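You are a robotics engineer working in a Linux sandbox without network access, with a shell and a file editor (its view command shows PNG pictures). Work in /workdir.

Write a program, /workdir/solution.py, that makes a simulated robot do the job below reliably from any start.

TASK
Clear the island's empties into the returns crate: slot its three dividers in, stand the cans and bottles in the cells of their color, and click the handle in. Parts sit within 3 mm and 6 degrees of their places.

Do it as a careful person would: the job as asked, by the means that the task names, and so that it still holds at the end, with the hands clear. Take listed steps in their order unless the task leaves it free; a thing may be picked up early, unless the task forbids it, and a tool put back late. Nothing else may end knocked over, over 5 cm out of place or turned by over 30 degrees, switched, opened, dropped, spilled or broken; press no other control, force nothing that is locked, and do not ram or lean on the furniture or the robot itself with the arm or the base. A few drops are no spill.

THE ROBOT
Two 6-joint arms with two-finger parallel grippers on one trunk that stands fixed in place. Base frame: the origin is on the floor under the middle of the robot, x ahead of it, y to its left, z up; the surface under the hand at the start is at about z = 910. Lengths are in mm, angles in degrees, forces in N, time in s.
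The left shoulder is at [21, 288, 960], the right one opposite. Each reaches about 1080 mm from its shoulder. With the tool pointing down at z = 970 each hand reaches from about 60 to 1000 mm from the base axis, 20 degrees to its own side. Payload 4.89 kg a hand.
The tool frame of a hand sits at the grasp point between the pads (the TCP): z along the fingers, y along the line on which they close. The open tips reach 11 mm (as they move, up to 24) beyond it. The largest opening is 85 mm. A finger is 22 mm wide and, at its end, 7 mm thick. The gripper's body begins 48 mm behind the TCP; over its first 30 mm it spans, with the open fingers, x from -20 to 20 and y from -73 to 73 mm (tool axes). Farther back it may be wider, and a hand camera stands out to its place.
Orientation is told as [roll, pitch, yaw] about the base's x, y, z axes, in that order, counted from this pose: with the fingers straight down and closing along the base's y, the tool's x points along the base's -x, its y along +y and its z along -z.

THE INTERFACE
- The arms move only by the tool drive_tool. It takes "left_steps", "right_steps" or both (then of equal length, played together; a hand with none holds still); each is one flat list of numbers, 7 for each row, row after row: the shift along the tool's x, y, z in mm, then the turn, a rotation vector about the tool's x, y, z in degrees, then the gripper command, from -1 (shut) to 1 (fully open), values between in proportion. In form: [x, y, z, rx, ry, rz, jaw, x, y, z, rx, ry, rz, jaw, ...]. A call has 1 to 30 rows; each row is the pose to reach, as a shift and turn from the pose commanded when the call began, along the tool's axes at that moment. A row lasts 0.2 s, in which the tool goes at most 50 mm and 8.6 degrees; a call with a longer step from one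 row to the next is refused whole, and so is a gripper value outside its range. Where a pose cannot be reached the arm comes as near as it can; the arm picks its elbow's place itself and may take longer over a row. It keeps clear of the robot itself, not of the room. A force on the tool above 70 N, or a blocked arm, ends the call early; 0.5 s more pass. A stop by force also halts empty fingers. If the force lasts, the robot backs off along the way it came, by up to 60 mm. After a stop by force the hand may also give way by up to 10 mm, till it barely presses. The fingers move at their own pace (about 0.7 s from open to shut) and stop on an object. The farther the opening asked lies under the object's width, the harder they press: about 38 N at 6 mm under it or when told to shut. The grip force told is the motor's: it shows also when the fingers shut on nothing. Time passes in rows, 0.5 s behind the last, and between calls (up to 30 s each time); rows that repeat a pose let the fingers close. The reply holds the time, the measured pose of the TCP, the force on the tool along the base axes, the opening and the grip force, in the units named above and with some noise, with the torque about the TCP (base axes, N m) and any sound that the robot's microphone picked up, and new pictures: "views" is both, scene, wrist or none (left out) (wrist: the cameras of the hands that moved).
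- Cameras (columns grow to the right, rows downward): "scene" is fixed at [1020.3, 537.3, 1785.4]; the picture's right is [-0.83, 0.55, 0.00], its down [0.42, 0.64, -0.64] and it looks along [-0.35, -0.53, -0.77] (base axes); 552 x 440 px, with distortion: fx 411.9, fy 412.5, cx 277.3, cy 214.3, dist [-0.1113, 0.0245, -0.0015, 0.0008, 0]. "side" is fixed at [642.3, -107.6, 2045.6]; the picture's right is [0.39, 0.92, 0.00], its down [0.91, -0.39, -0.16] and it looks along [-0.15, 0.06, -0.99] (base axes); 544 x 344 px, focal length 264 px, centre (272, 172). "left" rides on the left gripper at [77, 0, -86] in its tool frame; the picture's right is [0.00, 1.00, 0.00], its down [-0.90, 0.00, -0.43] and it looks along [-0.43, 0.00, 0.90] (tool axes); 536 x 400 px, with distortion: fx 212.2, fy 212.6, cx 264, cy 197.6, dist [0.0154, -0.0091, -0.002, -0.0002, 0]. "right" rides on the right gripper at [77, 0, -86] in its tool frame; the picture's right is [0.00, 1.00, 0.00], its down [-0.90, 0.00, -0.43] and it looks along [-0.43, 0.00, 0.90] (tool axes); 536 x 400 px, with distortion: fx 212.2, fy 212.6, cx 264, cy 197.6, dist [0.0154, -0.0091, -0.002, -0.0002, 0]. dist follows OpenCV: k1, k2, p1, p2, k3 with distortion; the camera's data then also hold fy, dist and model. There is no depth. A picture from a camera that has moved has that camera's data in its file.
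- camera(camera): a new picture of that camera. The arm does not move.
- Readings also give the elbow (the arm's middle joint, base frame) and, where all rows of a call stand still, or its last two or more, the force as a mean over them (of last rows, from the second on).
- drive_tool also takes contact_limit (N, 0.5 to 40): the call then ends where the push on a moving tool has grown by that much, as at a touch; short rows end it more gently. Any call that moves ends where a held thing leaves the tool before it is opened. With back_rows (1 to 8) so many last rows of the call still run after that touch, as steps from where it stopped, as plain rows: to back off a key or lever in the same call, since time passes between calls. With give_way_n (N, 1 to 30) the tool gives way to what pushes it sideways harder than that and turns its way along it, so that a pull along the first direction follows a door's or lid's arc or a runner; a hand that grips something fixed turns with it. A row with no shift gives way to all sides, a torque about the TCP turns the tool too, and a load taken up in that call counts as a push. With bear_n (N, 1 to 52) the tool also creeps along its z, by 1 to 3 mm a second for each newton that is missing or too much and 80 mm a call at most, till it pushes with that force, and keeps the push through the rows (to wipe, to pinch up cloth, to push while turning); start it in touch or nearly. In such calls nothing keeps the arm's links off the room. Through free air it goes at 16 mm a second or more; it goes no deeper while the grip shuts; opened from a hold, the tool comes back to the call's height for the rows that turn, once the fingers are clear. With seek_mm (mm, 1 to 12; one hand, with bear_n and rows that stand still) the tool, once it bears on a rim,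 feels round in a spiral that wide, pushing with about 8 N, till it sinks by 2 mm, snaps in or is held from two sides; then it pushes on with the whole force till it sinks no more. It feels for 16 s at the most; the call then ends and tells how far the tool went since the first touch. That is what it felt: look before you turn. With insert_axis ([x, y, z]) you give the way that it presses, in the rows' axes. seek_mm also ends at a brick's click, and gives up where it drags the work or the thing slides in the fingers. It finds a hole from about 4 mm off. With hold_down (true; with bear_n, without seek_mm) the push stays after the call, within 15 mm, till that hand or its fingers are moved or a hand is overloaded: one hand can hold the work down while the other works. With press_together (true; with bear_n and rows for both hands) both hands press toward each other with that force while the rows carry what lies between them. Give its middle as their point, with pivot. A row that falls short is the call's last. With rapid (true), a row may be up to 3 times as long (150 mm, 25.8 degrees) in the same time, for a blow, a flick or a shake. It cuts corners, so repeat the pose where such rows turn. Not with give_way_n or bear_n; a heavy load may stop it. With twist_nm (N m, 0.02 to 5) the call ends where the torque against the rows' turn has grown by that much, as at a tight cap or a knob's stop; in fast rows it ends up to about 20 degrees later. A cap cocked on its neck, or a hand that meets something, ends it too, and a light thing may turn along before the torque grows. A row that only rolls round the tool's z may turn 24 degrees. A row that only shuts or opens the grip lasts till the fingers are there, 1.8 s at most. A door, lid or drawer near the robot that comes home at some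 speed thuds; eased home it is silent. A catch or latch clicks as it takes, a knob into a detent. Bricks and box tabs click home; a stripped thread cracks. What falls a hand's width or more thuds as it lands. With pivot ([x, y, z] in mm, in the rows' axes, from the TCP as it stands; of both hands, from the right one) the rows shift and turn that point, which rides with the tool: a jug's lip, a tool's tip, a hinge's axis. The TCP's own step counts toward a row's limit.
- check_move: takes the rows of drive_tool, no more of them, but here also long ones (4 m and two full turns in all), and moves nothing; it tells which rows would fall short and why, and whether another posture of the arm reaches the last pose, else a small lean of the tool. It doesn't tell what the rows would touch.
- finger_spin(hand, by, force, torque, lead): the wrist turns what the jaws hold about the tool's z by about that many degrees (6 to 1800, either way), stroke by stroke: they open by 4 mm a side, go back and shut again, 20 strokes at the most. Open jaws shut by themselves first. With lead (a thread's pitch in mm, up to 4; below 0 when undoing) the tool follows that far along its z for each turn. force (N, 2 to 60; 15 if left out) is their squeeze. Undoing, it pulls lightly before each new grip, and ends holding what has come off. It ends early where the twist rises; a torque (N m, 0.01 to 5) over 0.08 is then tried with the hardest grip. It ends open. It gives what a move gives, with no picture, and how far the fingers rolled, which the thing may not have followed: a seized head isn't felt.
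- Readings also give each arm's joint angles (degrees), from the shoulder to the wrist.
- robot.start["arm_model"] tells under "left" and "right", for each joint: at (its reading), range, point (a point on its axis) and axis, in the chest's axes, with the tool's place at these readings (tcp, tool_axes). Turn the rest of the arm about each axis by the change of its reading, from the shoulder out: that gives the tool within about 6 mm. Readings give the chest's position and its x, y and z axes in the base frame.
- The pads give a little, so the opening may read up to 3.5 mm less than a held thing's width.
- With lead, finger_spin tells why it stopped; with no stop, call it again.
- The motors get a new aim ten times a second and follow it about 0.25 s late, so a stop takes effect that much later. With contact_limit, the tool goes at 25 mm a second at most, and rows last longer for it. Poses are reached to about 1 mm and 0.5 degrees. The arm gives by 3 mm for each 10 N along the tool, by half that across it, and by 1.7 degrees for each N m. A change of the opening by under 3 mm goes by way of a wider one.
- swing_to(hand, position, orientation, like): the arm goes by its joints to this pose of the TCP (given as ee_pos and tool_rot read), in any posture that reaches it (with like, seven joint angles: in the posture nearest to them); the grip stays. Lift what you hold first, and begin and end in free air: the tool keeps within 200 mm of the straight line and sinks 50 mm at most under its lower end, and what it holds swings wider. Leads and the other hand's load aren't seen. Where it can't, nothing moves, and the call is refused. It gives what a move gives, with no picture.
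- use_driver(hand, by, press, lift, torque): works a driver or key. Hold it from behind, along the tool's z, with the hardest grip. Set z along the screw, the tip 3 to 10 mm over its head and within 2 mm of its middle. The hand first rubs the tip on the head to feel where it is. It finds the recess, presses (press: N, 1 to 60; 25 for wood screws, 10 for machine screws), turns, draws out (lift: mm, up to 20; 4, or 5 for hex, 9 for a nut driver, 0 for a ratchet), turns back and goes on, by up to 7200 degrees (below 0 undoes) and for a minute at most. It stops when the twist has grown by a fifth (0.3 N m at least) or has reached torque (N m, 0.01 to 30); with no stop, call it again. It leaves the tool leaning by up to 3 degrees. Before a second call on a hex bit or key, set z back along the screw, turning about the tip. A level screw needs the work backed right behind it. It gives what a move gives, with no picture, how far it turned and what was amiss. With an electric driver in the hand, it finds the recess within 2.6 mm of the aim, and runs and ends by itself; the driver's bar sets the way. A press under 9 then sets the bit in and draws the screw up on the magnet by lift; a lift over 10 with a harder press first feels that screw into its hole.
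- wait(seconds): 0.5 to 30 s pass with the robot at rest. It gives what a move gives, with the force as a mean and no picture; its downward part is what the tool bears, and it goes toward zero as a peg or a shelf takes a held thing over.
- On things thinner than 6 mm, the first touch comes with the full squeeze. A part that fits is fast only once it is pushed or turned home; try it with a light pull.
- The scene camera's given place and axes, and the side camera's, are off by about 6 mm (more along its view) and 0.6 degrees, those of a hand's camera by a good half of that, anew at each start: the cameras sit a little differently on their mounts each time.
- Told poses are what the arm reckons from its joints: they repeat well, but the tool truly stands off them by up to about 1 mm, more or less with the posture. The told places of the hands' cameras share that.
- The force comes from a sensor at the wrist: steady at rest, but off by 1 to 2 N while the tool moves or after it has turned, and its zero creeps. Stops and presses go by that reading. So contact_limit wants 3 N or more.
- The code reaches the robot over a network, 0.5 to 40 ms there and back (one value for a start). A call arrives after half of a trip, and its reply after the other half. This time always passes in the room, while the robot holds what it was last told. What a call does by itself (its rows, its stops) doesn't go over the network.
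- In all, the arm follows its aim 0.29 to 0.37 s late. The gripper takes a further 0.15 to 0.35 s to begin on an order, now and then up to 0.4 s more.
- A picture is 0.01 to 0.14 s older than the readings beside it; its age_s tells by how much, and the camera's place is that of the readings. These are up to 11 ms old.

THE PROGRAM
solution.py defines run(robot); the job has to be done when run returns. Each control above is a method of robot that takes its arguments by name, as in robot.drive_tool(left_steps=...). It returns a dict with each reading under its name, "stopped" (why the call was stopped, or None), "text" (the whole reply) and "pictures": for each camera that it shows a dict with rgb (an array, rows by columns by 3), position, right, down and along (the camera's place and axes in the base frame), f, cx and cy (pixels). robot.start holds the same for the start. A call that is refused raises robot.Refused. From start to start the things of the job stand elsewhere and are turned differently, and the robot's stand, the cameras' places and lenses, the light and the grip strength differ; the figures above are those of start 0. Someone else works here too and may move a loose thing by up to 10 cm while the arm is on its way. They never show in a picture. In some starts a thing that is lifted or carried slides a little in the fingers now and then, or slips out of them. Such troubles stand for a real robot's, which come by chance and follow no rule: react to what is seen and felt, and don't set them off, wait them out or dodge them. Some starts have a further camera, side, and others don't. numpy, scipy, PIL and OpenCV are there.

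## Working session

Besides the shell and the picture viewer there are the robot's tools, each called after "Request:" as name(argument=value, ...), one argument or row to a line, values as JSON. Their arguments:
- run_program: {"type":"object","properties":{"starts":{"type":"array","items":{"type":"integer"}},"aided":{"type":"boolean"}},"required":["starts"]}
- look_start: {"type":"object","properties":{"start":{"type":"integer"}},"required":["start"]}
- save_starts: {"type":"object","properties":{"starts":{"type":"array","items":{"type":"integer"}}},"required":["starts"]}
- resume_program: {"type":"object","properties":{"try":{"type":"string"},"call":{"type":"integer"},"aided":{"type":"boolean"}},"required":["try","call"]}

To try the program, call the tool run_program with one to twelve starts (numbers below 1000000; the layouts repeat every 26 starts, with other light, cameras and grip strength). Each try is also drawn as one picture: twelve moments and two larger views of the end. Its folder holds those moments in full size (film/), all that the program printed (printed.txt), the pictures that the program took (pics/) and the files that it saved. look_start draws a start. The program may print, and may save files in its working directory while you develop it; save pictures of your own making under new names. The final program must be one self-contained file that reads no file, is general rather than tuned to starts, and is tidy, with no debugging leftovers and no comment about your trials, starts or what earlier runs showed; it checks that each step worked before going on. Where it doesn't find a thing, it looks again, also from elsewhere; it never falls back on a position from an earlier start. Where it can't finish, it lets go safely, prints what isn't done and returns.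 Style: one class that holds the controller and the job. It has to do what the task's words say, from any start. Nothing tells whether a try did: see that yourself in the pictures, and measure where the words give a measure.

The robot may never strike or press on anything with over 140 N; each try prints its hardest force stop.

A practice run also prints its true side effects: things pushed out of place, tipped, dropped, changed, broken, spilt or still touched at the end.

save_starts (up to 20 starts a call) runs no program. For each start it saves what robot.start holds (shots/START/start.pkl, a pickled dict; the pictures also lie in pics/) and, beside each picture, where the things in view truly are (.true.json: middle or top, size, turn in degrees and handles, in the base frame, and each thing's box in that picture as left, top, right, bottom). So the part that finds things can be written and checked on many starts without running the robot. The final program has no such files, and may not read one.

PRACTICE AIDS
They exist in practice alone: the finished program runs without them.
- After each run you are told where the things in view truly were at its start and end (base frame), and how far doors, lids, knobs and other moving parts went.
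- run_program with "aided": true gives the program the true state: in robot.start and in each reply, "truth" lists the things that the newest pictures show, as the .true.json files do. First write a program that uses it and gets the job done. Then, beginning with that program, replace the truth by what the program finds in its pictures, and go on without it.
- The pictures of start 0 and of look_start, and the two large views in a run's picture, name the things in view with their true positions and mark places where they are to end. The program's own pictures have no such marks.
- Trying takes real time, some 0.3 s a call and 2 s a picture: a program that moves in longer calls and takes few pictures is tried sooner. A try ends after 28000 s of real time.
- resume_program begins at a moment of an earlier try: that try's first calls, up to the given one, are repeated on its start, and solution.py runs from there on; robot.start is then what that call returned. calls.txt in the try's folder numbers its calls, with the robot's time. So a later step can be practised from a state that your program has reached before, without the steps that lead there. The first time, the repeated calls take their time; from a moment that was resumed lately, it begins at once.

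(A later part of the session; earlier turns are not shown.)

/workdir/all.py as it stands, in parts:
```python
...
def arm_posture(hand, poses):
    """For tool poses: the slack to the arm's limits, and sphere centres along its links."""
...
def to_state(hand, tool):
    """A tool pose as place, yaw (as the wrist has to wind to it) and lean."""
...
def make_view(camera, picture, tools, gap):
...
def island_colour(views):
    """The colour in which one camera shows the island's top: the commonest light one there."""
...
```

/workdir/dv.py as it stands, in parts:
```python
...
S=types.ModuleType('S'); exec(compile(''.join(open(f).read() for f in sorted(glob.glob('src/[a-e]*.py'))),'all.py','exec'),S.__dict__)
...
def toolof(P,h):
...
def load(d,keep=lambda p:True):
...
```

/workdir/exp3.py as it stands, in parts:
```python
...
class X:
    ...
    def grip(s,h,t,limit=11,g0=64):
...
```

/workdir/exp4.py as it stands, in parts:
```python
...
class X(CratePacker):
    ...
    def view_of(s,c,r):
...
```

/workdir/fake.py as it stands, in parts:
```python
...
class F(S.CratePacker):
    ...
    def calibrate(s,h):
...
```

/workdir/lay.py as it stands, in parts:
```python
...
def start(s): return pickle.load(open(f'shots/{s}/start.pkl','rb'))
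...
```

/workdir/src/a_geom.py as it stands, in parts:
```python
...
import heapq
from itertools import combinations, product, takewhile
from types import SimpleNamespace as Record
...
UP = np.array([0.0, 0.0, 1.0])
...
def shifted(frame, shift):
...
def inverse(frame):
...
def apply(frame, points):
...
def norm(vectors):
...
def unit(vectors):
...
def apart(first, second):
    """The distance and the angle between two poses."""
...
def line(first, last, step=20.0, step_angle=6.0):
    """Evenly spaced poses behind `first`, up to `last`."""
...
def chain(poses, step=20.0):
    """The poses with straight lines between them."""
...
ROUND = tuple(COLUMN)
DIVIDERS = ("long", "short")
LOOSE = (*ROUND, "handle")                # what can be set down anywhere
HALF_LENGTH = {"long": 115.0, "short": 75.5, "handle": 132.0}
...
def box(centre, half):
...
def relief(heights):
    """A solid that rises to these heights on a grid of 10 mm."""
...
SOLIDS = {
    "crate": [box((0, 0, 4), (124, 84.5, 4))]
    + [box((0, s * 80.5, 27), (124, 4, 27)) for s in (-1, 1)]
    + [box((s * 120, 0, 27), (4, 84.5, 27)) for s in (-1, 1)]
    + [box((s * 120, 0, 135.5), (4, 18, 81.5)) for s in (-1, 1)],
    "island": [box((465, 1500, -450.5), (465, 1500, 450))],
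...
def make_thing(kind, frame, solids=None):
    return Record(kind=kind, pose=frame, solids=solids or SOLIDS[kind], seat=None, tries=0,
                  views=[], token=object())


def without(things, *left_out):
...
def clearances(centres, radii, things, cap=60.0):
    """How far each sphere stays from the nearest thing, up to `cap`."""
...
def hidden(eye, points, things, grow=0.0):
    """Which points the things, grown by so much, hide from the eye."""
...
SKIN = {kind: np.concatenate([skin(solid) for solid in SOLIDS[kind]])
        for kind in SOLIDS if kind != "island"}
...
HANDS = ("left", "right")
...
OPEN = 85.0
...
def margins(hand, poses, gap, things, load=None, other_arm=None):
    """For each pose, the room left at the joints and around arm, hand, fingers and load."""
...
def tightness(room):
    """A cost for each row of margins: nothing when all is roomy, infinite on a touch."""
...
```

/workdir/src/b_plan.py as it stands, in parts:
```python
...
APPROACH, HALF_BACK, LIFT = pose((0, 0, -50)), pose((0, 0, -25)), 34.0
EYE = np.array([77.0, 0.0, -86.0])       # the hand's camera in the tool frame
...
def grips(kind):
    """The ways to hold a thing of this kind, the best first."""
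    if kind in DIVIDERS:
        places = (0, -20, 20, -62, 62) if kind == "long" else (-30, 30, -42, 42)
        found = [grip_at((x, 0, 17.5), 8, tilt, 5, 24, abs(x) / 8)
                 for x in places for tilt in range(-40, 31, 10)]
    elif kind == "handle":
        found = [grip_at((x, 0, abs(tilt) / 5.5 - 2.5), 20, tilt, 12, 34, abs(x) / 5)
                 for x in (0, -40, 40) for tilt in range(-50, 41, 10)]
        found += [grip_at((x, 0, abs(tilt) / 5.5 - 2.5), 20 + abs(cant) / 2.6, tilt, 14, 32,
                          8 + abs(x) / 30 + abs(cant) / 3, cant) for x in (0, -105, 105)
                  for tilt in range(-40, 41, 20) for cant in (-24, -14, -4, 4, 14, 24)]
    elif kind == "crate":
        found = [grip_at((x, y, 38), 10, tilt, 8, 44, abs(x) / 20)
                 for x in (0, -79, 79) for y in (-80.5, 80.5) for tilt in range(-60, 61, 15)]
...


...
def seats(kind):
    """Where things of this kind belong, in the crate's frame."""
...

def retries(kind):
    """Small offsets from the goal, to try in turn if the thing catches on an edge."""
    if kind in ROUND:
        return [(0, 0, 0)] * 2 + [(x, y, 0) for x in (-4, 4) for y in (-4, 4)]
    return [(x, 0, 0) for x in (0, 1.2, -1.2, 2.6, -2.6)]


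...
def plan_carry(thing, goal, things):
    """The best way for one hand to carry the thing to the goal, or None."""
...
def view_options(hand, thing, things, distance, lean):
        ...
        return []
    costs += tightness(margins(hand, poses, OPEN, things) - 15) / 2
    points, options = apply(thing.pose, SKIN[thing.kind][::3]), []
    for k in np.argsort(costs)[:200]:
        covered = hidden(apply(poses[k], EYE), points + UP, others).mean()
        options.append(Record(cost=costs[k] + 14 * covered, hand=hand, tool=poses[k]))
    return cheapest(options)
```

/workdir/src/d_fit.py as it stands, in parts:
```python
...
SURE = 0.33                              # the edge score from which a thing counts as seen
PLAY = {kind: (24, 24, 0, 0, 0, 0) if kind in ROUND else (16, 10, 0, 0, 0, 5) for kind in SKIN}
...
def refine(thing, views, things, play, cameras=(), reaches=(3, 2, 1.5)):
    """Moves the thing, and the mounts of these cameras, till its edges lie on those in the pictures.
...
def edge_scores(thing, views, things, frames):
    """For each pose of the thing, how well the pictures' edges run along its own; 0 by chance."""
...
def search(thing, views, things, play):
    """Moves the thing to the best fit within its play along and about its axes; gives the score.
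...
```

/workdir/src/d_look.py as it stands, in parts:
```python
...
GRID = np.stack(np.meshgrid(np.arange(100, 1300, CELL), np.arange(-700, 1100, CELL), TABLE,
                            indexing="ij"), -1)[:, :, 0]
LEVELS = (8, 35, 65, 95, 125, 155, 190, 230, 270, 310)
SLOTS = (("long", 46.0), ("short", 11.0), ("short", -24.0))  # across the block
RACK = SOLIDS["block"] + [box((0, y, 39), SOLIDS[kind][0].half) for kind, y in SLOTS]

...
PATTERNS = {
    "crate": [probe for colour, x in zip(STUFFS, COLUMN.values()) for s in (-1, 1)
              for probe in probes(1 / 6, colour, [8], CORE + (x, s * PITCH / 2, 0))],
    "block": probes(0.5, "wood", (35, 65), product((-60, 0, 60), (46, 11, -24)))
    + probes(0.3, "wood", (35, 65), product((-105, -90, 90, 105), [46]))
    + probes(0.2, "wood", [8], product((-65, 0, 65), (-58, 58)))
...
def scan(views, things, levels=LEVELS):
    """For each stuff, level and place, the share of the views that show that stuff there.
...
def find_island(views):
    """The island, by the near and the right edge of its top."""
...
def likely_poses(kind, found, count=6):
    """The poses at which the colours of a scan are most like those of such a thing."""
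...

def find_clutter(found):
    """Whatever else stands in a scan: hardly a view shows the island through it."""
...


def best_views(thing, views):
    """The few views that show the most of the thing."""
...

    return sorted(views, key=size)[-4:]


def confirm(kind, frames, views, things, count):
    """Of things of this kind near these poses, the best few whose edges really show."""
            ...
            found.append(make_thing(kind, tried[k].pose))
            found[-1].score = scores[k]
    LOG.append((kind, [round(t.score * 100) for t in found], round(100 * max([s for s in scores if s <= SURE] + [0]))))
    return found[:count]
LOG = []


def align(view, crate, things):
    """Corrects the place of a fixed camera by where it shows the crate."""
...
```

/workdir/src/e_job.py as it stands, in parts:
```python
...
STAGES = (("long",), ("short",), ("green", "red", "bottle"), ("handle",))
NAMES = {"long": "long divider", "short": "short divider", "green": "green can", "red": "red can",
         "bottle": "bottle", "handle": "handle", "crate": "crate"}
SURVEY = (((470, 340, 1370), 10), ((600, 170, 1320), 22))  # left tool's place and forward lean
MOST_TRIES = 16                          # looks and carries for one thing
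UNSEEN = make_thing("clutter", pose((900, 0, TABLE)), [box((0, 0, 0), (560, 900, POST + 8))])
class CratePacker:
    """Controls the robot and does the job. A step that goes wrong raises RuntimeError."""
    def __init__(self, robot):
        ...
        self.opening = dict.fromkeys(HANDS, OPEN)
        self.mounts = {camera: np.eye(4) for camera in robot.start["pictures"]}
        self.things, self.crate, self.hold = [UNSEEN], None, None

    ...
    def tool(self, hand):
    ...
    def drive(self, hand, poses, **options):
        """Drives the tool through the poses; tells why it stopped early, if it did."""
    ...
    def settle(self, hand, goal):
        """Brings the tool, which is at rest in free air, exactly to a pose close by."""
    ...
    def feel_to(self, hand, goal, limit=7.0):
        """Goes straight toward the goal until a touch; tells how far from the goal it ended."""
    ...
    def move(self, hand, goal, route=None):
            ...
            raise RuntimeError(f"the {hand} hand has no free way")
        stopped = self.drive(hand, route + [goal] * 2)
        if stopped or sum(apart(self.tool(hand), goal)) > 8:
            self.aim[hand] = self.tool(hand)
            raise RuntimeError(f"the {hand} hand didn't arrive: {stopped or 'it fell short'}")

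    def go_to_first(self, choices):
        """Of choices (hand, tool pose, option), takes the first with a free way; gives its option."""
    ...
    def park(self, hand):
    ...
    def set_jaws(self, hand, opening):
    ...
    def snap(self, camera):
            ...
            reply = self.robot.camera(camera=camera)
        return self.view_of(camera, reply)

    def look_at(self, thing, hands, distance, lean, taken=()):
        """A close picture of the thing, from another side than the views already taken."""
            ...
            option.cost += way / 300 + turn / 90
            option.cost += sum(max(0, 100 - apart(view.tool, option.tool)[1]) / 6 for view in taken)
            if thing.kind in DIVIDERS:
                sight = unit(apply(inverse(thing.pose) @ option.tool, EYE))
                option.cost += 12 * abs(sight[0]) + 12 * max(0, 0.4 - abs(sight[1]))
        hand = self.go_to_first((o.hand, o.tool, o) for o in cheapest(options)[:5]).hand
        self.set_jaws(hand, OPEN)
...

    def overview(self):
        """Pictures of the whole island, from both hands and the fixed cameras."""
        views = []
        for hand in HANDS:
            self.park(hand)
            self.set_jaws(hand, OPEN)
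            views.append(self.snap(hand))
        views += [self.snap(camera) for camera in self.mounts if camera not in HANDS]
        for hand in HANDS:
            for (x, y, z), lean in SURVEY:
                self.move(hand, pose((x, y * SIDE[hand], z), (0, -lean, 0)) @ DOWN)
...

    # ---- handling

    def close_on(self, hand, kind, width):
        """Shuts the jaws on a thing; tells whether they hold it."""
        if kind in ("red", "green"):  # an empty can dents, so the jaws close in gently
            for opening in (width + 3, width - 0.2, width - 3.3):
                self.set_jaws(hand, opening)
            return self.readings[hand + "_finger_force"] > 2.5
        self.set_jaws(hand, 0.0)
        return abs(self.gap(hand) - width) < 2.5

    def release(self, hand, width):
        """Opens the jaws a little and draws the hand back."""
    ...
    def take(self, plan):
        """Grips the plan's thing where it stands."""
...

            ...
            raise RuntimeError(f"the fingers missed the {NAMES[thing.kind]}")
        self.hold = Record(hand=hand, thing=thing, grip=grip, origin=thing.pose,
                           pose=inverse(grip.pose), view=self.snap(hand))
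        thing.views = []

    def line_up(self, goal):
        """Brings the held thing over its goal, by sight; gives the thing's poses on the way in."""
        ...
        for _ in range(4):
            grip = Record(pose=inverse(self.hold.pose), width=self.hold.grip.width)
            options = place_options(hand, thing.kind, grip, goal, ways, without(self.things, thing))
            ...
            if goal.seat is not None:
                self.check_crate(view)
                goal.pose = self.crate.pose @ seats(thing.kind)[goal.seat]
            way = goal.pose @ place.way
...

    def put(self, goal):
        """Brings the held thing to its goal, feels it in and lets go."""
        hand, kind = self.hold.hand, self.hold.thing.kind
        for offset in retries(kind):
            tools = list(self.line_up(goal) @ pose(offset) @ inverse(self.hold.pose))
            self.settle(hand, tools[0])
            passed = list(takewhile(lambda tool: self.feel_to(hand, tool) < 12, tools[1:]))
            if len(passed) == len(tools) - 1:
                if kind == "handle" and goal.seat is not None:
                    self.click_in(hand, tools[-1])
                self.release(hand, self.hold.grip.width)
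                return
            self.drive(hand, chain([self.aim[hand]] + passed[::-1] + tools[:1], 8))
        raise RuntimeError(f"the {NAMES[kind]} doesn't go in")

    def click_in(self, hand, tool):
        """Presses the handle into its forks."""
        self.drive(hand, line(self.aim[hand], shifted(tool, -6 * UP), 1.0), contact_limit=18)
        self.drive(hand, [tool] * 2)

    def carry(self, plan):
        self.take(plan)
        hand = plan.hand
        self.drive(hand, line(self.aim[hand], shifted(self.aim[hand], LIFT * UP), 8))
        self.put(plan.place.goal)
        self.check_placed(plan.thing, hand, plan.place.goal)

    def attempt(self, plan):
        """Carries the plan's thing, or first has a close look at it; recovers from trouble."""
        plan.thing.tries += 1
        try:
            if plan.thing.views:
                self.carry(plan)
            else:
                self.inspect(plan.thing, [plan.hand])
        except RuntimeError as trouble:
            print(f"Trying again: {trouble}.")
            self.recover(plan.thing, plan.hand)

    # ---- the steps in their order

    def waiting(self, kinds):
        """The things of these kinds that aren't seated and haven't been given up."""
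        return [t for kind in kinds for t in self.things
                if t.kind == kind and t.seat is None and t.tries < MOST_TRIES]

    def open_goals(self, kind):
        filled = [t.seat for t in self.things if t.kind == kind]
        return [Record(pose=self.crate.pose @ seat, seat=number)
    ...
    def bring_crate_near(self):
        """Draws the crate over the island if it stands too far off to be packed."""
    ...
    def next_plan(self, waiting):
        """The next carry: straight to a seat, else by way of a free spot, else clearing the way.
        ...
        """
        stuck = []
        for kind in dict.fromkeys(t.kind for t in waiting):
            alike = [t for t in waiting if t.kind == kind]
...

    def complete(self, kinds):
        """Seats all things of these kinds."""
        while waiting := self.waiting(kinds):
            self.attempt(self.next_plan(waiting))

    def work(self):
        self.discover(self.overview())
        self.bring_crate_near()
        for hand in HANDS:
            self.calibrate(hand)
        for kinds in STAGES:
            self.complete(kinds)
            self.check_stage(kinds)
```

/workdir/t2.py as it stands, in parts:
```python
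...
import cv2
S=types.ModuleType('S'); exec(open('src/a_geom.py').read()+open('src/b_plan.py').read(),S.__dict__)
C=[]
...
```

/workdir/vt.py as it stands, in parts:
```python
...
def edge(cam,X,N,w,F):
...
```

```bash
cd /workdir && python - <<'E'
s=open('src/b_plan.py').read()
s=s.replace('''20 + abs(cant) / 2.6, tilt, 14, 32,
                          8 + abs(x) / 30 + abs(cant) / 3, cant) for x in (0, -105, 105)
                  for tilt in range(-40, 41, 20) for cant in (-24, -14, -4, 4, 14, 24)]''','''20 + abs(cant) / 3.5, tilt, 12, 26,
                          8 + abs(x) / 30 + cant ** 2 / 6, cant) for x in (0, -105, 105)
                  for tilt in range(-40, 41, 20) for cant in (-12, -7, -2, 2, 7, 12)]''')
s=s.replace('''        covered = hidden(apply(poses[k], EYE), points + UP, others).mean()
        options.append(Record(cost=costs[k] + 14 * covered, hand=hand, tool=poses[k]))''','''        x, y, z = (apply(inverse(poses[k]), points) - EYE).T
        missed = hidden(apply(poses[k], EYE), points + UP, others)
        missed |= (x > 0.3 * z) | (x < -0.65 * z) | (np.abs(y) > z)
        options.append(Record(cost=costs[k] + 14 * missed.mean(), hand=hand, tool=poses[k]))''')
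s=s.replace('''    costs += tightness(margins(hand, poses, OPEN, things) - 15) / 2
''','''    costs += tightness(margins(hand, poses, OPEN, things) - 15) / 2
    if thing.kind in SLIM:  # its ends and its height show only from the side
        sights = np.abs(unit((inverse(thing.pose) @ poses @ [*EYE, 1])[:, :3]))
        costs += 12 * sights[:, 0] + 20 * np.maximum(0.45 - sights[:, 1], 0)
''')
s=s.replace('''def retries(kind):
    """Small offsets from the goal, to try in turn if the thing catches on an edge."""
    if kind in ROUND:
        return [(0, 0, 0)] * 2 + [(x, y, 0) for x in (-4, 4) for y in (-4, 4)]
    return [(x, 0, 0) for x in (0, 1.2, -1.2, 2.6, -2.6)]''','''def sidestep(thing):
    """A small offset from the goal: another one each time the thing has caught on an edge."""
    if thing.kind in ROUND:
        offsets = [(0, 0, 0)] + [(x, y, 0) for x in (-4, 4) for y in (-4, 4)]
    else:
        offsets = [(x, 0, 0) for x in ((0, 0, 1, -1) if thing.kind in DIVIDERS else (0, 2, -2, 4, -4))]
    return pose(offsets[thing.snags % len(offsets)])


def misplacement(thing, frame):
    """How far the thing, or the worse of its ends, is from sitting at this pose."""
    reach = HALF_LENGTH.get(thing.kind, 0)
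    ends = apply(inverse(frame) @ thing.pose, [(-reach, 0, 0), (reach, 0, 0)])
    return norm(np.abs(ends) - (reach, 0, 0)).max()''')
open('src/b_plan.py','w').write(s)

s=open('src/a_geom.py').read()
s=s.replace('''    return Record(kind=kind, pose=frame, solids=solids or SOLIDS[kind], seat=None, tries=0,
                  views=[], token=object())''','''    return Record(kind=kind, pose=frame, solids=solids or SOLIDS[kind], seat=None, snags=0, views=[])''')
s=s.replace('''LOOSE = (*ROUND''','''SLIM = (*DIVIDERS, "handle")
LOOSE = (*ROUND''')
open('src/a_geom.py','w').write(s)

s=open('src/d_fit.py').read()
s+='''

def track(thing, views, things, play):
    """Like search, but the thing keeps close to its pose unless another fits clearly better."""
    rival = make_thing(thing.kind, thing.pose)
    rival_score = search(rival, views, without(things, thing), play)
    score = search(thing, views, things, np.minimum(play, (2, 2, 0, 0, 0, 1)))
    if rival_score > max(score + 0.08, SURE):
        thing.pose, score = rival.pose, rival_score
    return score
'''
open('src/d_fit.py','w').write(s)

s=open('src/d_look.py').read()
a=s.index('def find_clutter'); b=s.index('def best_views')
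s=s[:a]+'''def find_clutter(views, things):
    """Whatever stands on the island besides the things: hardly a view shows the top through it."""
    found = scan(views, things)
    filled = (found.shares[STUFFS.index("top")] < 0.2) & (found.count > 1.5)
    filled = ndimage.uniform_filter(np.float32(filled[1:]), (1, 5, 5)) > 0.5
    heights = filled.any(0) * (np.array(LEVELS)[filled.sum(0)] + 15)
    heights[clearances(GRID + 5 * UP, 0.0, [t for t in things if t.kind in SKIN]) < 12] = 0
    return make_thing("clutter", pose(GRID[0, 0]), [relief(heights[::2, ::2])])


'''+s[b:]
s=s.replace("            found[-1].score = scores[k]\n","")
a=s.index("    LOG.append"); b=s.index("    return found[:count]")
s=s[:a]+s[b:]; s=s.replace("LOG = []\n","")
s=s.replace('''SLOTS = (("long", 46.0), ("short", 11.0), ("short", -24.0))  # across the block
RACK = SOLIDS["block"] + [box((0, y, 39), SOLIDS[kind][0].half) for kind, y in SLOTS]''','''RESTS = (("long", (0, 46, 39)), ("short", (0, 11, 39)), ("short", (0, -24, 39)),
         ("handle", (0, -57, 17)))       # where the slotted block can hold what
RACK = SOLIDS["block"] + [box(place, SOLIDS[kind][0].half) for kind, place in RESTS[:3]]''')
open('src/d_look.py','w').write(s)

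s=open('src/e_job.py').read()
s=s.replace('''SURVEY = (((470, 340, 1370), 10), ((600, 170, 1320), 22))  # left tool's place and forward lean
MOST_TRIES = 16                          # looks and carries for one thing''','''SURVEYS = ((((470, 340, 1370), 10), ((600, 170, 1320), 22)),  # left tool's places and forward leans
           (((450, 200, 1330), 16), ((640, 330, 1340), 16)))
MOST_TRIES = 24                          # looks and carries for the things of one kind''')
s=s.replace('''        self.mounts = {camera: np.eye(4) for camera in robot.start["pictures"]}
        self.things, self.crate, self.hold = [UNSEEN], None, None''','''        self.cameras = {name: Record(name=name, mount=np.eye(4), white=None)
                        for name in robot.start["pictures"]}
        self.things, self.crate, self.hold = [UNSEEN], None, None
        self.surveys, self.tries = cycle(SURVEYS), Counter()''')
s=s.replace('''        stopped = self.drive(hand, route + [goal] * 2)
''','''        stopped = self.drive(hand, route + [goal] * 2)
        if not stopped and sum(apart(self.tool(hand), goal)) > 8:
            stopped = self.drive(hand, [goal] * 5)
''')
s=s.replace('''        return self.view_of(camera, reply)
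''','''        tools = {hand: self.tool(hand) for hand in HANDS}
        gap = self.gap(camera) if camera in HANDS else None
        return make_view(self.cameras[camera], reply["pictures"][camera], tools, gap)
''')
s=s.replace('''            option.cost += sum(max(0, 100 - apart(view.tool, option.tool)[1]) / 6 for view in taken)
            if thing.kind in DIVIDERS:
                sight = unit(apply(inverse(thing.pose) @ option.tool, EYE))
                option.cost += 12 * abs(sight[0]) + 12 * max(0, 0.4 - abs(sight[1]))
''','''            for way, turn in (apart(view.tool @ pose(EYE), option.tool @ pose(EYE)) for view in taken):
                option.cost += max(0, 200 - way) / 20 + max(0, 90 - turn) / 6
''')
s=s.replace('''        views = []
        for hand in HANDS:
            self.park(hand)''','''        views, survey = [], next(self.surveys)
        for hand in HANDS:
            self.park(hand)''').replace("for camera in self.mounts if","for camera in self.cameras if").replace("lean in SURVEY:","lean in survey:")
s=s.replace('''    # ---- handling
''','''    def calibrate(self, hand, views):
        """Learns how the hand's camera sits, from the crate in these and new views; gives the new."""
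        taken, things = [], without(self.things, UNSEEN)
        for _ in range(4):
            taken.append(self.look_at(self.crate, [hand], 330, 20, taken))
        search(self.crate, taken, things, PLAY["crate"])
        own = [view for view in views + taken if view.camera.name == hand]
        refine(self.crate, own, things, PLAY["crate"], [self.cameras[hand]], (8, 6, 4, 3, 2, 1.5))
        return taken

    def discover(self):
        """Finds the island and the crate, calibrates the cameras on it and finds the other things."""
        for _ in range(3):
            views = self.overview()
            for camera in self.cameras.values():
                camera.white = island_colour([view for view in views if view.camera is camera])
            known = [find_island(views)]
            for frame in likely_poses("crate", scan(views, known), 1):
                for view in best_views(make_thing("crate", frame), views):
                    known += confirm("crate", [frame], [view], known, 2 - len(known))
            if len(known) == 2:
                break
        else:
            raise RuntimeError("the crate isn't to be seen")
        self.crate = known[1]
        self.things = [*known, find_clutter(views, known), UNSEEN]
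        for hand in HANDS:
            views += self.calibrate(hand, views)
        for view in views:
            if view.tool is None:
                align(view, self.crate, known)
        self.things = known
        self.take_stock(views)

    def of_kind(self, *kinds):
        return [thing for kind in kinds for thing in self.things if thing.kind == kind]

    def missing(self, kind):
        return (1 if kind == "block" else len(seats(kind))) - len(self.of_kind(kind))

    def take_stock(self, views):
        """Finds the things that are missing in the views, and maps what else stands about."""
        self.things = without(self.things, *self.of_kind("clutter"))
        for kinds in (("block", *DIVIDERS, "red", "green"), ("bottle", "handle")):
            found = scan(views, self.things)
            for kind in filter(self.missing, kinds):
                frames = likely_poses(kind, found, self.missing(kind) + 3) if kind in PATTERNS else []
                frames += [block.pose @ pose(place) @ pose((x, 0, 0)) for block in self.of_kind("block")
                           for held, place in RESTS if held == kind for x in (0, -30, 30)]
                self.things += confirm(kind, frames, views, self.things, self.missing(kind))
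        self.things.append(find_clutter(views, self.things))

    def look_again(self):
        """Surveys the island anew and brings the places of all things up to date."""
        views = self.overview()
        if not self.check_crate(best_views(self.crate, views)):
            frames = [shifted(self.crate.pose, (x, y, 0))
                      for x, y in product(range(-100, 101, 25), repeat=2)]
            crates = confirm("crate", frames, views, [], 1)
            if not crates:
                raise RuntimeError("the crate isn't to be seen")
            self.move_crate(crates[0].pose)
        for thing in self.of_kind("block", *SLIM, *ROUND):
            shown, thing.views = best_views(thing, views), []
            if thing.seat is None and track(thing, shown, self.things, PLAY[thing.kind]) < SURE:
                self.things = without(self.things, thing) if thing.kind != "block" else self.things
        self.take_stock(views)

    def move_crate(self, frame):
        """Notes a new pose of the crate and of what is seated in it."""
        self.crate.pose = frame
        for thing in self.things:
            if thing.seat is not None:
                thing.pose = frame @ seats(thing.kind)[thing.seat]

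    def check_crate(self, views):
        """Measures the crate; tells whether the views show it."""
        before = self.crate.pose
        seen = track(self.crate, views, self.things, (10, 10, 0, 0, 0, 3)) > 0.75 * SURE
        self.move_crate(self.crate.pose if seen else before)
        return seen

    def measure(self, thing, view):
        """Measures the thing in this and the camera's earlier views; tells whether it is there."""
        before, views = thing.pose, [v for v in thing.views if v.camera is view.camera] + [view]
        search(thing, views, self.things, PLAY[thing.kind])
        seen = edge_scores(thing, [view], self.things, thing.pose[None])[0] > SURE
        thing.pose, thing.views = (thing.pose, views) if seen else (before, [])
        return seen

    def inspect(self, thing, hand):
        if not self.measure(thing, self.look_at(thing, [hand], 250, 25)):
            raise RuntimeError(f"the {NAMES[thing.kind]} isn't where it was")

    # ---- handling
''')
s=s.replace('''        self.hold = Record(hand=hand, thing=thing, grip=grip, origin=thing.pose,
                           pose=inverse(grip.pose), view=self.snap(hand))
        thing.views = []
''','''        self.hold = Record(hand=hand, thing=thing, width=grip.width, pose=inverse(grip.pose),
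                           origin=self.aim[hand])
        thing.views = []

    def check_hold(self, view):
        """Makes sure that the thing is still held, and notes if it has visibly slid."""
        hand, thing = self.hold.hand, self.hold.thing
        if not self.holds(hand, thing.kind, self.hold.width):
            raise RuntimeError(f"the {NAMES[thing.kind]} has slipped out")
        if thing.kind in ROUND:
            slid = make_thing(thing.kind, thing.pose)
            score = search(slid, [view], [], (8, 0, 14, 0, 8, 0))
            if score > max(edge_scores(thing, [view], [], thing.pose[None])[0] + 0.15, SURE):
                thing.pose, self.hold.pose = slid.pose, inverse(view.tool) @ slid.pose
''')
s=s.replace('''    def close_on(self, hand, kind, width):
        """Shuts the jaws on a thing; tells whether they hold it."""
        if kind in ("red", "green"):  # an empty can dents, so the jaws close in gently
            for opening in (width + 3, width - 0.2, width - 3.3):
                self.set_jaws(hand, opening)
            return self.readings[hand + "_finger_force"] > 2.5
        self.set_jaws(hand, 0.0)
        return abs(self.gap(hand) - width) < 2.5
''','''    def holds(self, hand, kind, width):
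        if kind in CANS:
            return self.readings[hand + "_finger_force"] > 2
        return abs(self.gap(hand) - width) < 2.5

    def close_on(self, hand, kind, width):
        """Shuts the jaws on a thing, on a can gently as it dents; tells whether they hold it."""
        for opening in (width + 3, width - 0.2, width - 3.3) if kind in CANS else (0.0,):
            self.set_jaws(hand, opening)
        return self.holds(hand, kind, width)
''')
s=s.replace("self.hold.grip.width","self.hold.width")
s=s.replace('''                self.check_crate(view)
''','''                if not self.check_crate([view]):
                    raise RuntimeError("the crate isn't where it was")
''')
a=s.index('    def put(self'); b=s.index('    # ---- the steps')
s=s[:a]+'''    def put(self, goal):
        """Brings the held thing to its goal, feels it in and lets go."""
        hand, thing = self.hold.hand, self.hold.thing
        clicks = thing.kind == "handle" and goal.seat is not None
        for _ in range(1 if thing.kind in DIVIDERS else 5):  # a caught divider turns in the fingers
            tools = list(self.line_up(goal) @ sidestep(thing) @ inverse(self.hold.pose))
            self.settle(hand, tools[0])
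            passed = list(takewhile(lambda tool: self.feel_to(hand, tool) < 12, tools[1:]))
            if len(passed) == len(tools) - 1 and (not clicks or self.click_in(hand)):
                self.release(hand, self.hold.width)
                return
            thing.snags += 1
            self.drive(hand, chain([self.aim[hand]] + tools[:-1][len(passed)::-1], 8))
        raise RuntimeError(f"the {NAMES[thing.kind]} doesn't go in")

    def click_in(self, hand):
        """Presses the handle into its forks; tells whether it then holds against a light pull."""
        self.drive(hand, line(self.aim[hand], shifted(self.aim[hand], -7 * UP), 1.0), contact_limit=16)
        seated, forces = self.tool(hand), []
        for rise in (0.5, 2.5, 0.5):
            self.drive(hand, [shifted(seated, rise * UP)] * 3)
            forces.append(self.readings[hand + "_ft_force"][2])
        return forces[1] < min(forces[0] - 2.5, -2)

    def put_back(self):
        """Sets the held thing down where it was taken from."""
        hand, origin = self.hold.hand, self.hold.origin
        self.go_to_first((hand, shifted(origin, height * UP), None) for height in (LIFT + 10, LIFT))
        self.settle(hand, self.aim[hand])
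        self.feel_to(hand, origin)
        self.release(hand, self.hold.width)

    def check_seated(self, thing, hand, seat):
        """Looks whether the thing sits in its seat, and if so, counts it as done."""
        thing.pose = self.crate.pose @ seats(thing.kind)[seat]
        view = self.snap(hand) if thing.kind in ROUND else self.look_at(thing, [hand], 250, 35)
        self.check_crate([view])
        thing.pose = home = self.crate.pose @ seats(thing.kind)[seat]
        play = (8, 8, 0, 0, 0, 0) if thing.kind in ROUND else (0, 0, 16, 0, 6, 0)
        if track(thing, [view], self.things, play) < 0.75 * SURE:
            raise RuntimeError(f"the {NAMES[thing.kind]} doesn't show in its seat")
        if misplacement(thing, home) < 2.3 + 0.4 * thing.snags:
            thing.seat = seat
        thing.snags += 1

    def carry(self, plan):
        hand, goal = plan.hand, plan.place.goal
        self.take(plan)
        self.drive(hand, line(self.aim[hand], shifted(self.aim[hand], LIFT * UP), 8))
        self.put(goal)
        if goal.seat is None:
            plan.thing.pose = goal.pose
        else:
            self.check_seated(plan.thing, hand, goal.seat)

    def let_go(self):
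        """Empties the hand, if it still holds something."""
        if self.hold and self.holds(self.hold.hand, self.hold.thing.kind, self.hold.width):
            self.put_back()
        self.hold = None

    def attempt(self, plan):
        """Carries the plan's thing, or first has a close look at it; recovers from trouble."""
        self.tries[plan.thing.kind] += 1
        if self.tries[plan.thing.kind] > MOST_TRIES:
            raise RuntimeError(f"too many tries with the {NAMES[plan.thing.kind]} have failed")
        try:
            if any(view.camera.name == plan.hand for view in plan.thing.views):
                self.carry(plan)
            else:
                self.inspect(plan.thing, plan.hand)
        except RuntimeError as trouble:
            print(f"Looking again: {trouble}.")
            self.let_go()
            self.look_again()

'''+s[b:]
s=s.replace('''        """The things of these kinds that aren't seated and haven't been given up."""
        return [t for kind in kinds for t in self.things
                if t.kind == kind and t.seat is None and t.tries < MOST_TRIES]''','''        return [thing for thing in self.of_kind(*kinds) if thing.seat is None]''')
s=s.replace("filled = [t.seat for t in self.things if t.kind == kind]","filled = [thing.seat for thing in self.of_kind(kind)]")
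s=s.replace('''        stuck = []
''','''        for thing in waiting:
            for goal in self.open_goals(thing.kind):
                plan = misplacement(thing, goal.pose) < 30 and plan_carry(thing, goal, self.things)
                if plan:
                    return plan
        stuck = []
''')
a=s.index('    def complete(')
s=s[:a]+'''    def complete(self, kinds):
        """Seats all things of these kinds."""
        for _ in range(3):
            while waiting := self.waiting(kinds):
                self.attempt(self.next_plan(waiting))
            lost = [NAMES[kind] for kind in kinds if self.missing(kind)]
            if not lost:
                return
            self.look_again()
        raise RuntimeError(f"a {lost[0]} isn't to be found")

    def work(self):
        self.discover()
        self.bring_crate_near()
        for kinds in STAGES:
            self.complete(kinds)

    def run(self):
        """Does the job, takes the hands clear and tells what is left undone."""
        for step in (self.work, self.let_go, *(partial(self.park, hand) for hand in HANDS)):
            try:
                step()
            except (RuntimeError, self.robot.Refused) as trouble:
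                print(f"Stopped: {trouble}.")
        undone = [NAMES[kind] for kinds in STAGES for kind in kinds
                  if self.missing(kind) or self.waiting([kind])]
        print(f"Not done: {', '.join(undone)}." if undone else "The crate is packed.")


def run(robot):
    CratePacker(robot).run()
'''
open('src/e_job.py','w').write(s)
s=open('src/a_geom.py').read()
s=s.replace("from itertools import combinations, product, takewhile","from collections import Counter\nfrom functools import partial\nfrom itertools import combinations, cycle, product, takewhile")
s=s.replace('DIVIDERS = (','CANS = ("red", "green")\nDIVIDERS = (')
open('src/a_geom.py','w').write(s)
s=open('src/d_look.py').read()
s=s.replace("return sorted(views, key=size)[-4:]","return sorted(views, key=size, reverse=True)[:4]")
open('src/d_look.py','w').write(s)
E
cat fake.py
```

```text
# kinematic offline run of the job's planning
import sys,time,types
from tw import *
S=types.ModuleType('S'); exec(''.join(open(f'src/{f}.py').read() for f in('a_geom','b_plan','e_job')),S.__dict__)
np.set_printoptions(suppress=True,precision=0,linewidth=200)
class F(S.CratePacker):
    def __init__(s,n):
        s.T=None; s.n=n; super().__init__(S.Record(start=start(n))); s.T=dict(s.aim); s.rows=0; s.calls=0; s.log=[]; s.pics=0
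    def tool(s,h): return s.T[h] if s.T else super().tool(h)
    def gap(s,h): return s.hold.grip.width if s.hold and s.hold.hand==h else s.opening[h]
    def drive(s,h,P,**k):
        s.T[h]=s.aim[h]=P[-1]; s.rows+=len(P); s.calls+=1+len(P)//31
        if S.arm_posture(h,np.array(P))[0].min()<-1: s.log.append('REACH!')
        if s.hold and s.hold.hand==h: s.hold.thing.pose=P[-1]@s.hold.pose
    def snap(s,c): s.pics+=1; return S.Record(tool=s.T.get(c),camera=c)
    def close_on(s,*a): return True
    def discover(s,v):
        s.things=world(S,s.n); s.crate=s.things[0]
    def measure(s,t,v): t.views.append(v); return True
    def inspect(s,t,hands): s.measure(t,s.look_at(t,hands,250,25))
    def calibrate(s,h):
        V=[]
        for k in range(3): V.append(s.look_at(s.crate,[h],330,0,V))
        if '-v' in sys.argv: print(h,[(S.to_state(h,v.tool)) for v in V])
    def check_hold(s,v): pass
    def check_crate(s,v): pass
    def check_stage(s,k): pass
    def check_placed(s,t,h,g): t.seat=g.seat
    def recover(s,t,h): s.log.append('RECOVER'); t.tries+=1; t.pose=s.hold.origin if s.hold else t.pose; s.hold=None
    def take(s,p):
        s.log.append(f"{p.thing.kind[:3]}:{p.hand[0]}{round(np.degrees(np.arcsin(p.grip.pose[0,2]))):+d}({p.cost:.0f})"+(f"->{p.way[-1][:2,3]-p.way[0][:2,3]}" if p.thing is s.crate else '' if p.place.goal.seat is not None else f"->{p.place.goal.pose[:2,3]}"))
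        if "-v" in sys.argv: print(s.log[-1],round(time.process_time()),flush=True)
        super().take(p)
for n in eval(sys.argv[1]):
    t0=time.time(); f=F(n)
    try:
        f.work()
        for h in S.HANDS: f.park(h)
    except RuntimeError as e: f.log.append('FAIL '+str(e))
    print(n,' '.join(f.log),'sim %.0fs cpu %.0fs'%(f.rows*.2+f.calls*.5,time.time()-t0),flush=True)
```

```bash
cd /workdir && cat > fake2.py <<'E'
# offline: real discovery on recorded pictures, then a kinematic run of the planning
from dv import *
np.set_printoptions(suppress=True,precision=0,linewidth=200)
class F(S.CratePacker):
    def __init__(s,d):
        P=pickle.load(open(d+'/pics.pkl','rb')); s.P=[p for p in P if p['tag'] in('survey','cal')]; n=len({p['cam'] for p in s.P}); s.P=s.P[n*(d<'runs/010'):]
        s.T=None; super().__init__(S.Record(start=dict(P[0]['now'],pictures={p['cam']:0 for p in s.P}),Refused=KeyError)); s.T=dict(s.aim); s.rows=0; s.calls=0; s.log=[]
    def mk(s,p): return S.make_view(s.cameras[p['cam']],p,{h:toolof(p['now'],h) for h in S.HANDS},85)
    def tool(s,h): return s.T[h] if s.T else super().tool(h)
    def gap(s,h): return s.hold.width if s.hold and s.hold.hand==h else s.opening[h]
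    def drive(s,h,P,**k):
        s.T[h]=s.aim[h]=P[-1]; s.rows+=len(P); s.calls+=1+len(P)//31
        if S.arm_posture(h,np.array(P))[0].min()<-1: s.log.append('REACH!')
        if s.hold and s.hold.hand==h: s.hold.thing.pose=P[-1]@s.hold.pose
    def snap(s,c): return S.Record(tool=s.T.get(c),camera=s.cameras[c])
    def overview(s): super().overview(); return [s.mk(p) for p in s.P if p['tag']=='survey']
    def calibrate(s,h,views):
        V=[]
        for k in range(4): V.append(s.look_at(s.crate,[h],330,20,V))
        if '-v' in sys.argv: print(h,[(S.to_state(h,v.tool)) for v in V])
        V=[s.mk(p) for p in s.P if p['tag']=='cal' and p['cam']==h and S.apart(p['world'][0 if p['world'][0][0]=='crate' else 1][1],s.crate.pose)[0]<20]
        S.refine(s.crate,[v for v in views+V if v.camera.name==h],[],S.PLAY['crate'],[s.cameras[h]],(8,6,4,3,2,1.5)); return V
    def holds(s,*a): return True
    def measure(s,t,v): t.views.append(v); return True
    def check_hold(s,v): pass
    def check_crate(s,v): return True
    def click_in(s,h): return True
    def check_seated(s,t,h,g):
        t.seat=g
        if t.kind not in S.ROUND: s.look_at(t,[h],250,35)
    def look_again(s): s.log.append('RECOVER')
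    def take(s,p):
        s.log.append(f"{p.thing.kind[:3]}:{p.hand[0]}{round(np.degrees(np.arcsin(p.grip.pose[0,2]))):+d}{'c%d'%p.grip.cant if p.grip.cant else ''}({p.cost:.0f})"+(f"->{p.way[-1][:2,3]-p.way[0][:2,3]}" if p.thing is s.crate else '' if p.place.goal.seat is not None else f"->{p.place.goal.pose[:2,3]}"))
        if "-v" in sys.argv: print(s.log[-1],round(time.process_time()),flush=True)
        super().take(p)
if __name__=='__main__':
  for d in eval(sys.argv[1]):
    t0=time.time(); f=F(d); f.run()
    print(d[5:],' '.join(f.log),'sim %.0fs cpu %.0fs'%(f.rows*.2+f.calls*.5,time.time()-t0),flush=True)
E
export OMP_NUM_THREADS=1; (timeout 560 python fake2.py "[RUNS[i] for i in (0,10,12,16,18)]" > o0.txt 2>&1 &  timeout 560 python fake2.py "[RUNS[i] for i in (3,2,8,5)]" > o1.txt 2>&1; wait); cat o0.txt o1.txt
```

```text
The crate is packed.
008_start0 lon:r-10(14) sho:r+0(17) sho:r+10(12) gre:l+0(2) gre:l+0(3) red:l+30(15) red:r-60(39)->[480. -90.] red:l+30(29) bot:l-15(2) bot:l-15(2) han:r-30(14) sim 472s cpu 151s
Stopped: there is no way to seat the green can.
Not done: green can, handle.
009_start15 lon:l-10(12) sho:l+0(18) sho:r-10(9) gre:l+0(3) red:l-30(28) bot:l+0(1) red:l+30(13) bot:l-15(2) sim 351s cpu 128s
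The crate is packed.
009_start20 lon:r-10(14) sho:r-10(17) sho:r+0(12) gre:l+0(2) gre:l+0(3) red:l+30(17) red:r+30(30) bot:l-15(2) bot:l+0(1) han:r-30(15) sim 450s cpu 212s
The crate is packed.
008_start22 lon:r-10(17) sho:r-30(41) sho:r-10(10) gre:l-15(3) gre:r-15(11) red:l+15(20) bot:r-45(6) red:r-30(40)->[ 540. -330.] red:l+15(30) bot:l-30(4) han:r-30(15) sim 481s cpu 143s
Stopped: there is no way to seat the long divider.
Not done: long divider, short divider, green can, red can, bottle, handle.
008_start19 red:l+0(0)->[420. 510.] bot:l-15(1)->[630. -90.] cra:l+30(74)->[-162. -122.] sim 181s cpu 78s
The crate is packed.
009_start10 lon:l+0(12) sho:l+0(17) sho:l-10(11) gre:l+0(2) gre:l-60(35)->[420.  30.] gre:l+0(2) red:l+15(17) red:r-30(39)->[ 540. -300.] red:l+15(29) bot:l+0(1) bot:l+0(1) han:l+10(16) sim 466s cpu 118s
The crate is packed.
008_start42 lon:r+0(12) sho:r-10(18) sho:r+0(10) gre:l+0(3) gre:l+15(6) red:l+15(15) red:l+30(29) bot:l-15(2) bot:l+0(1) han:r+0c-12(73)->[ 780. -390.] han:r-20(14) sim 453s cpu 168s
```

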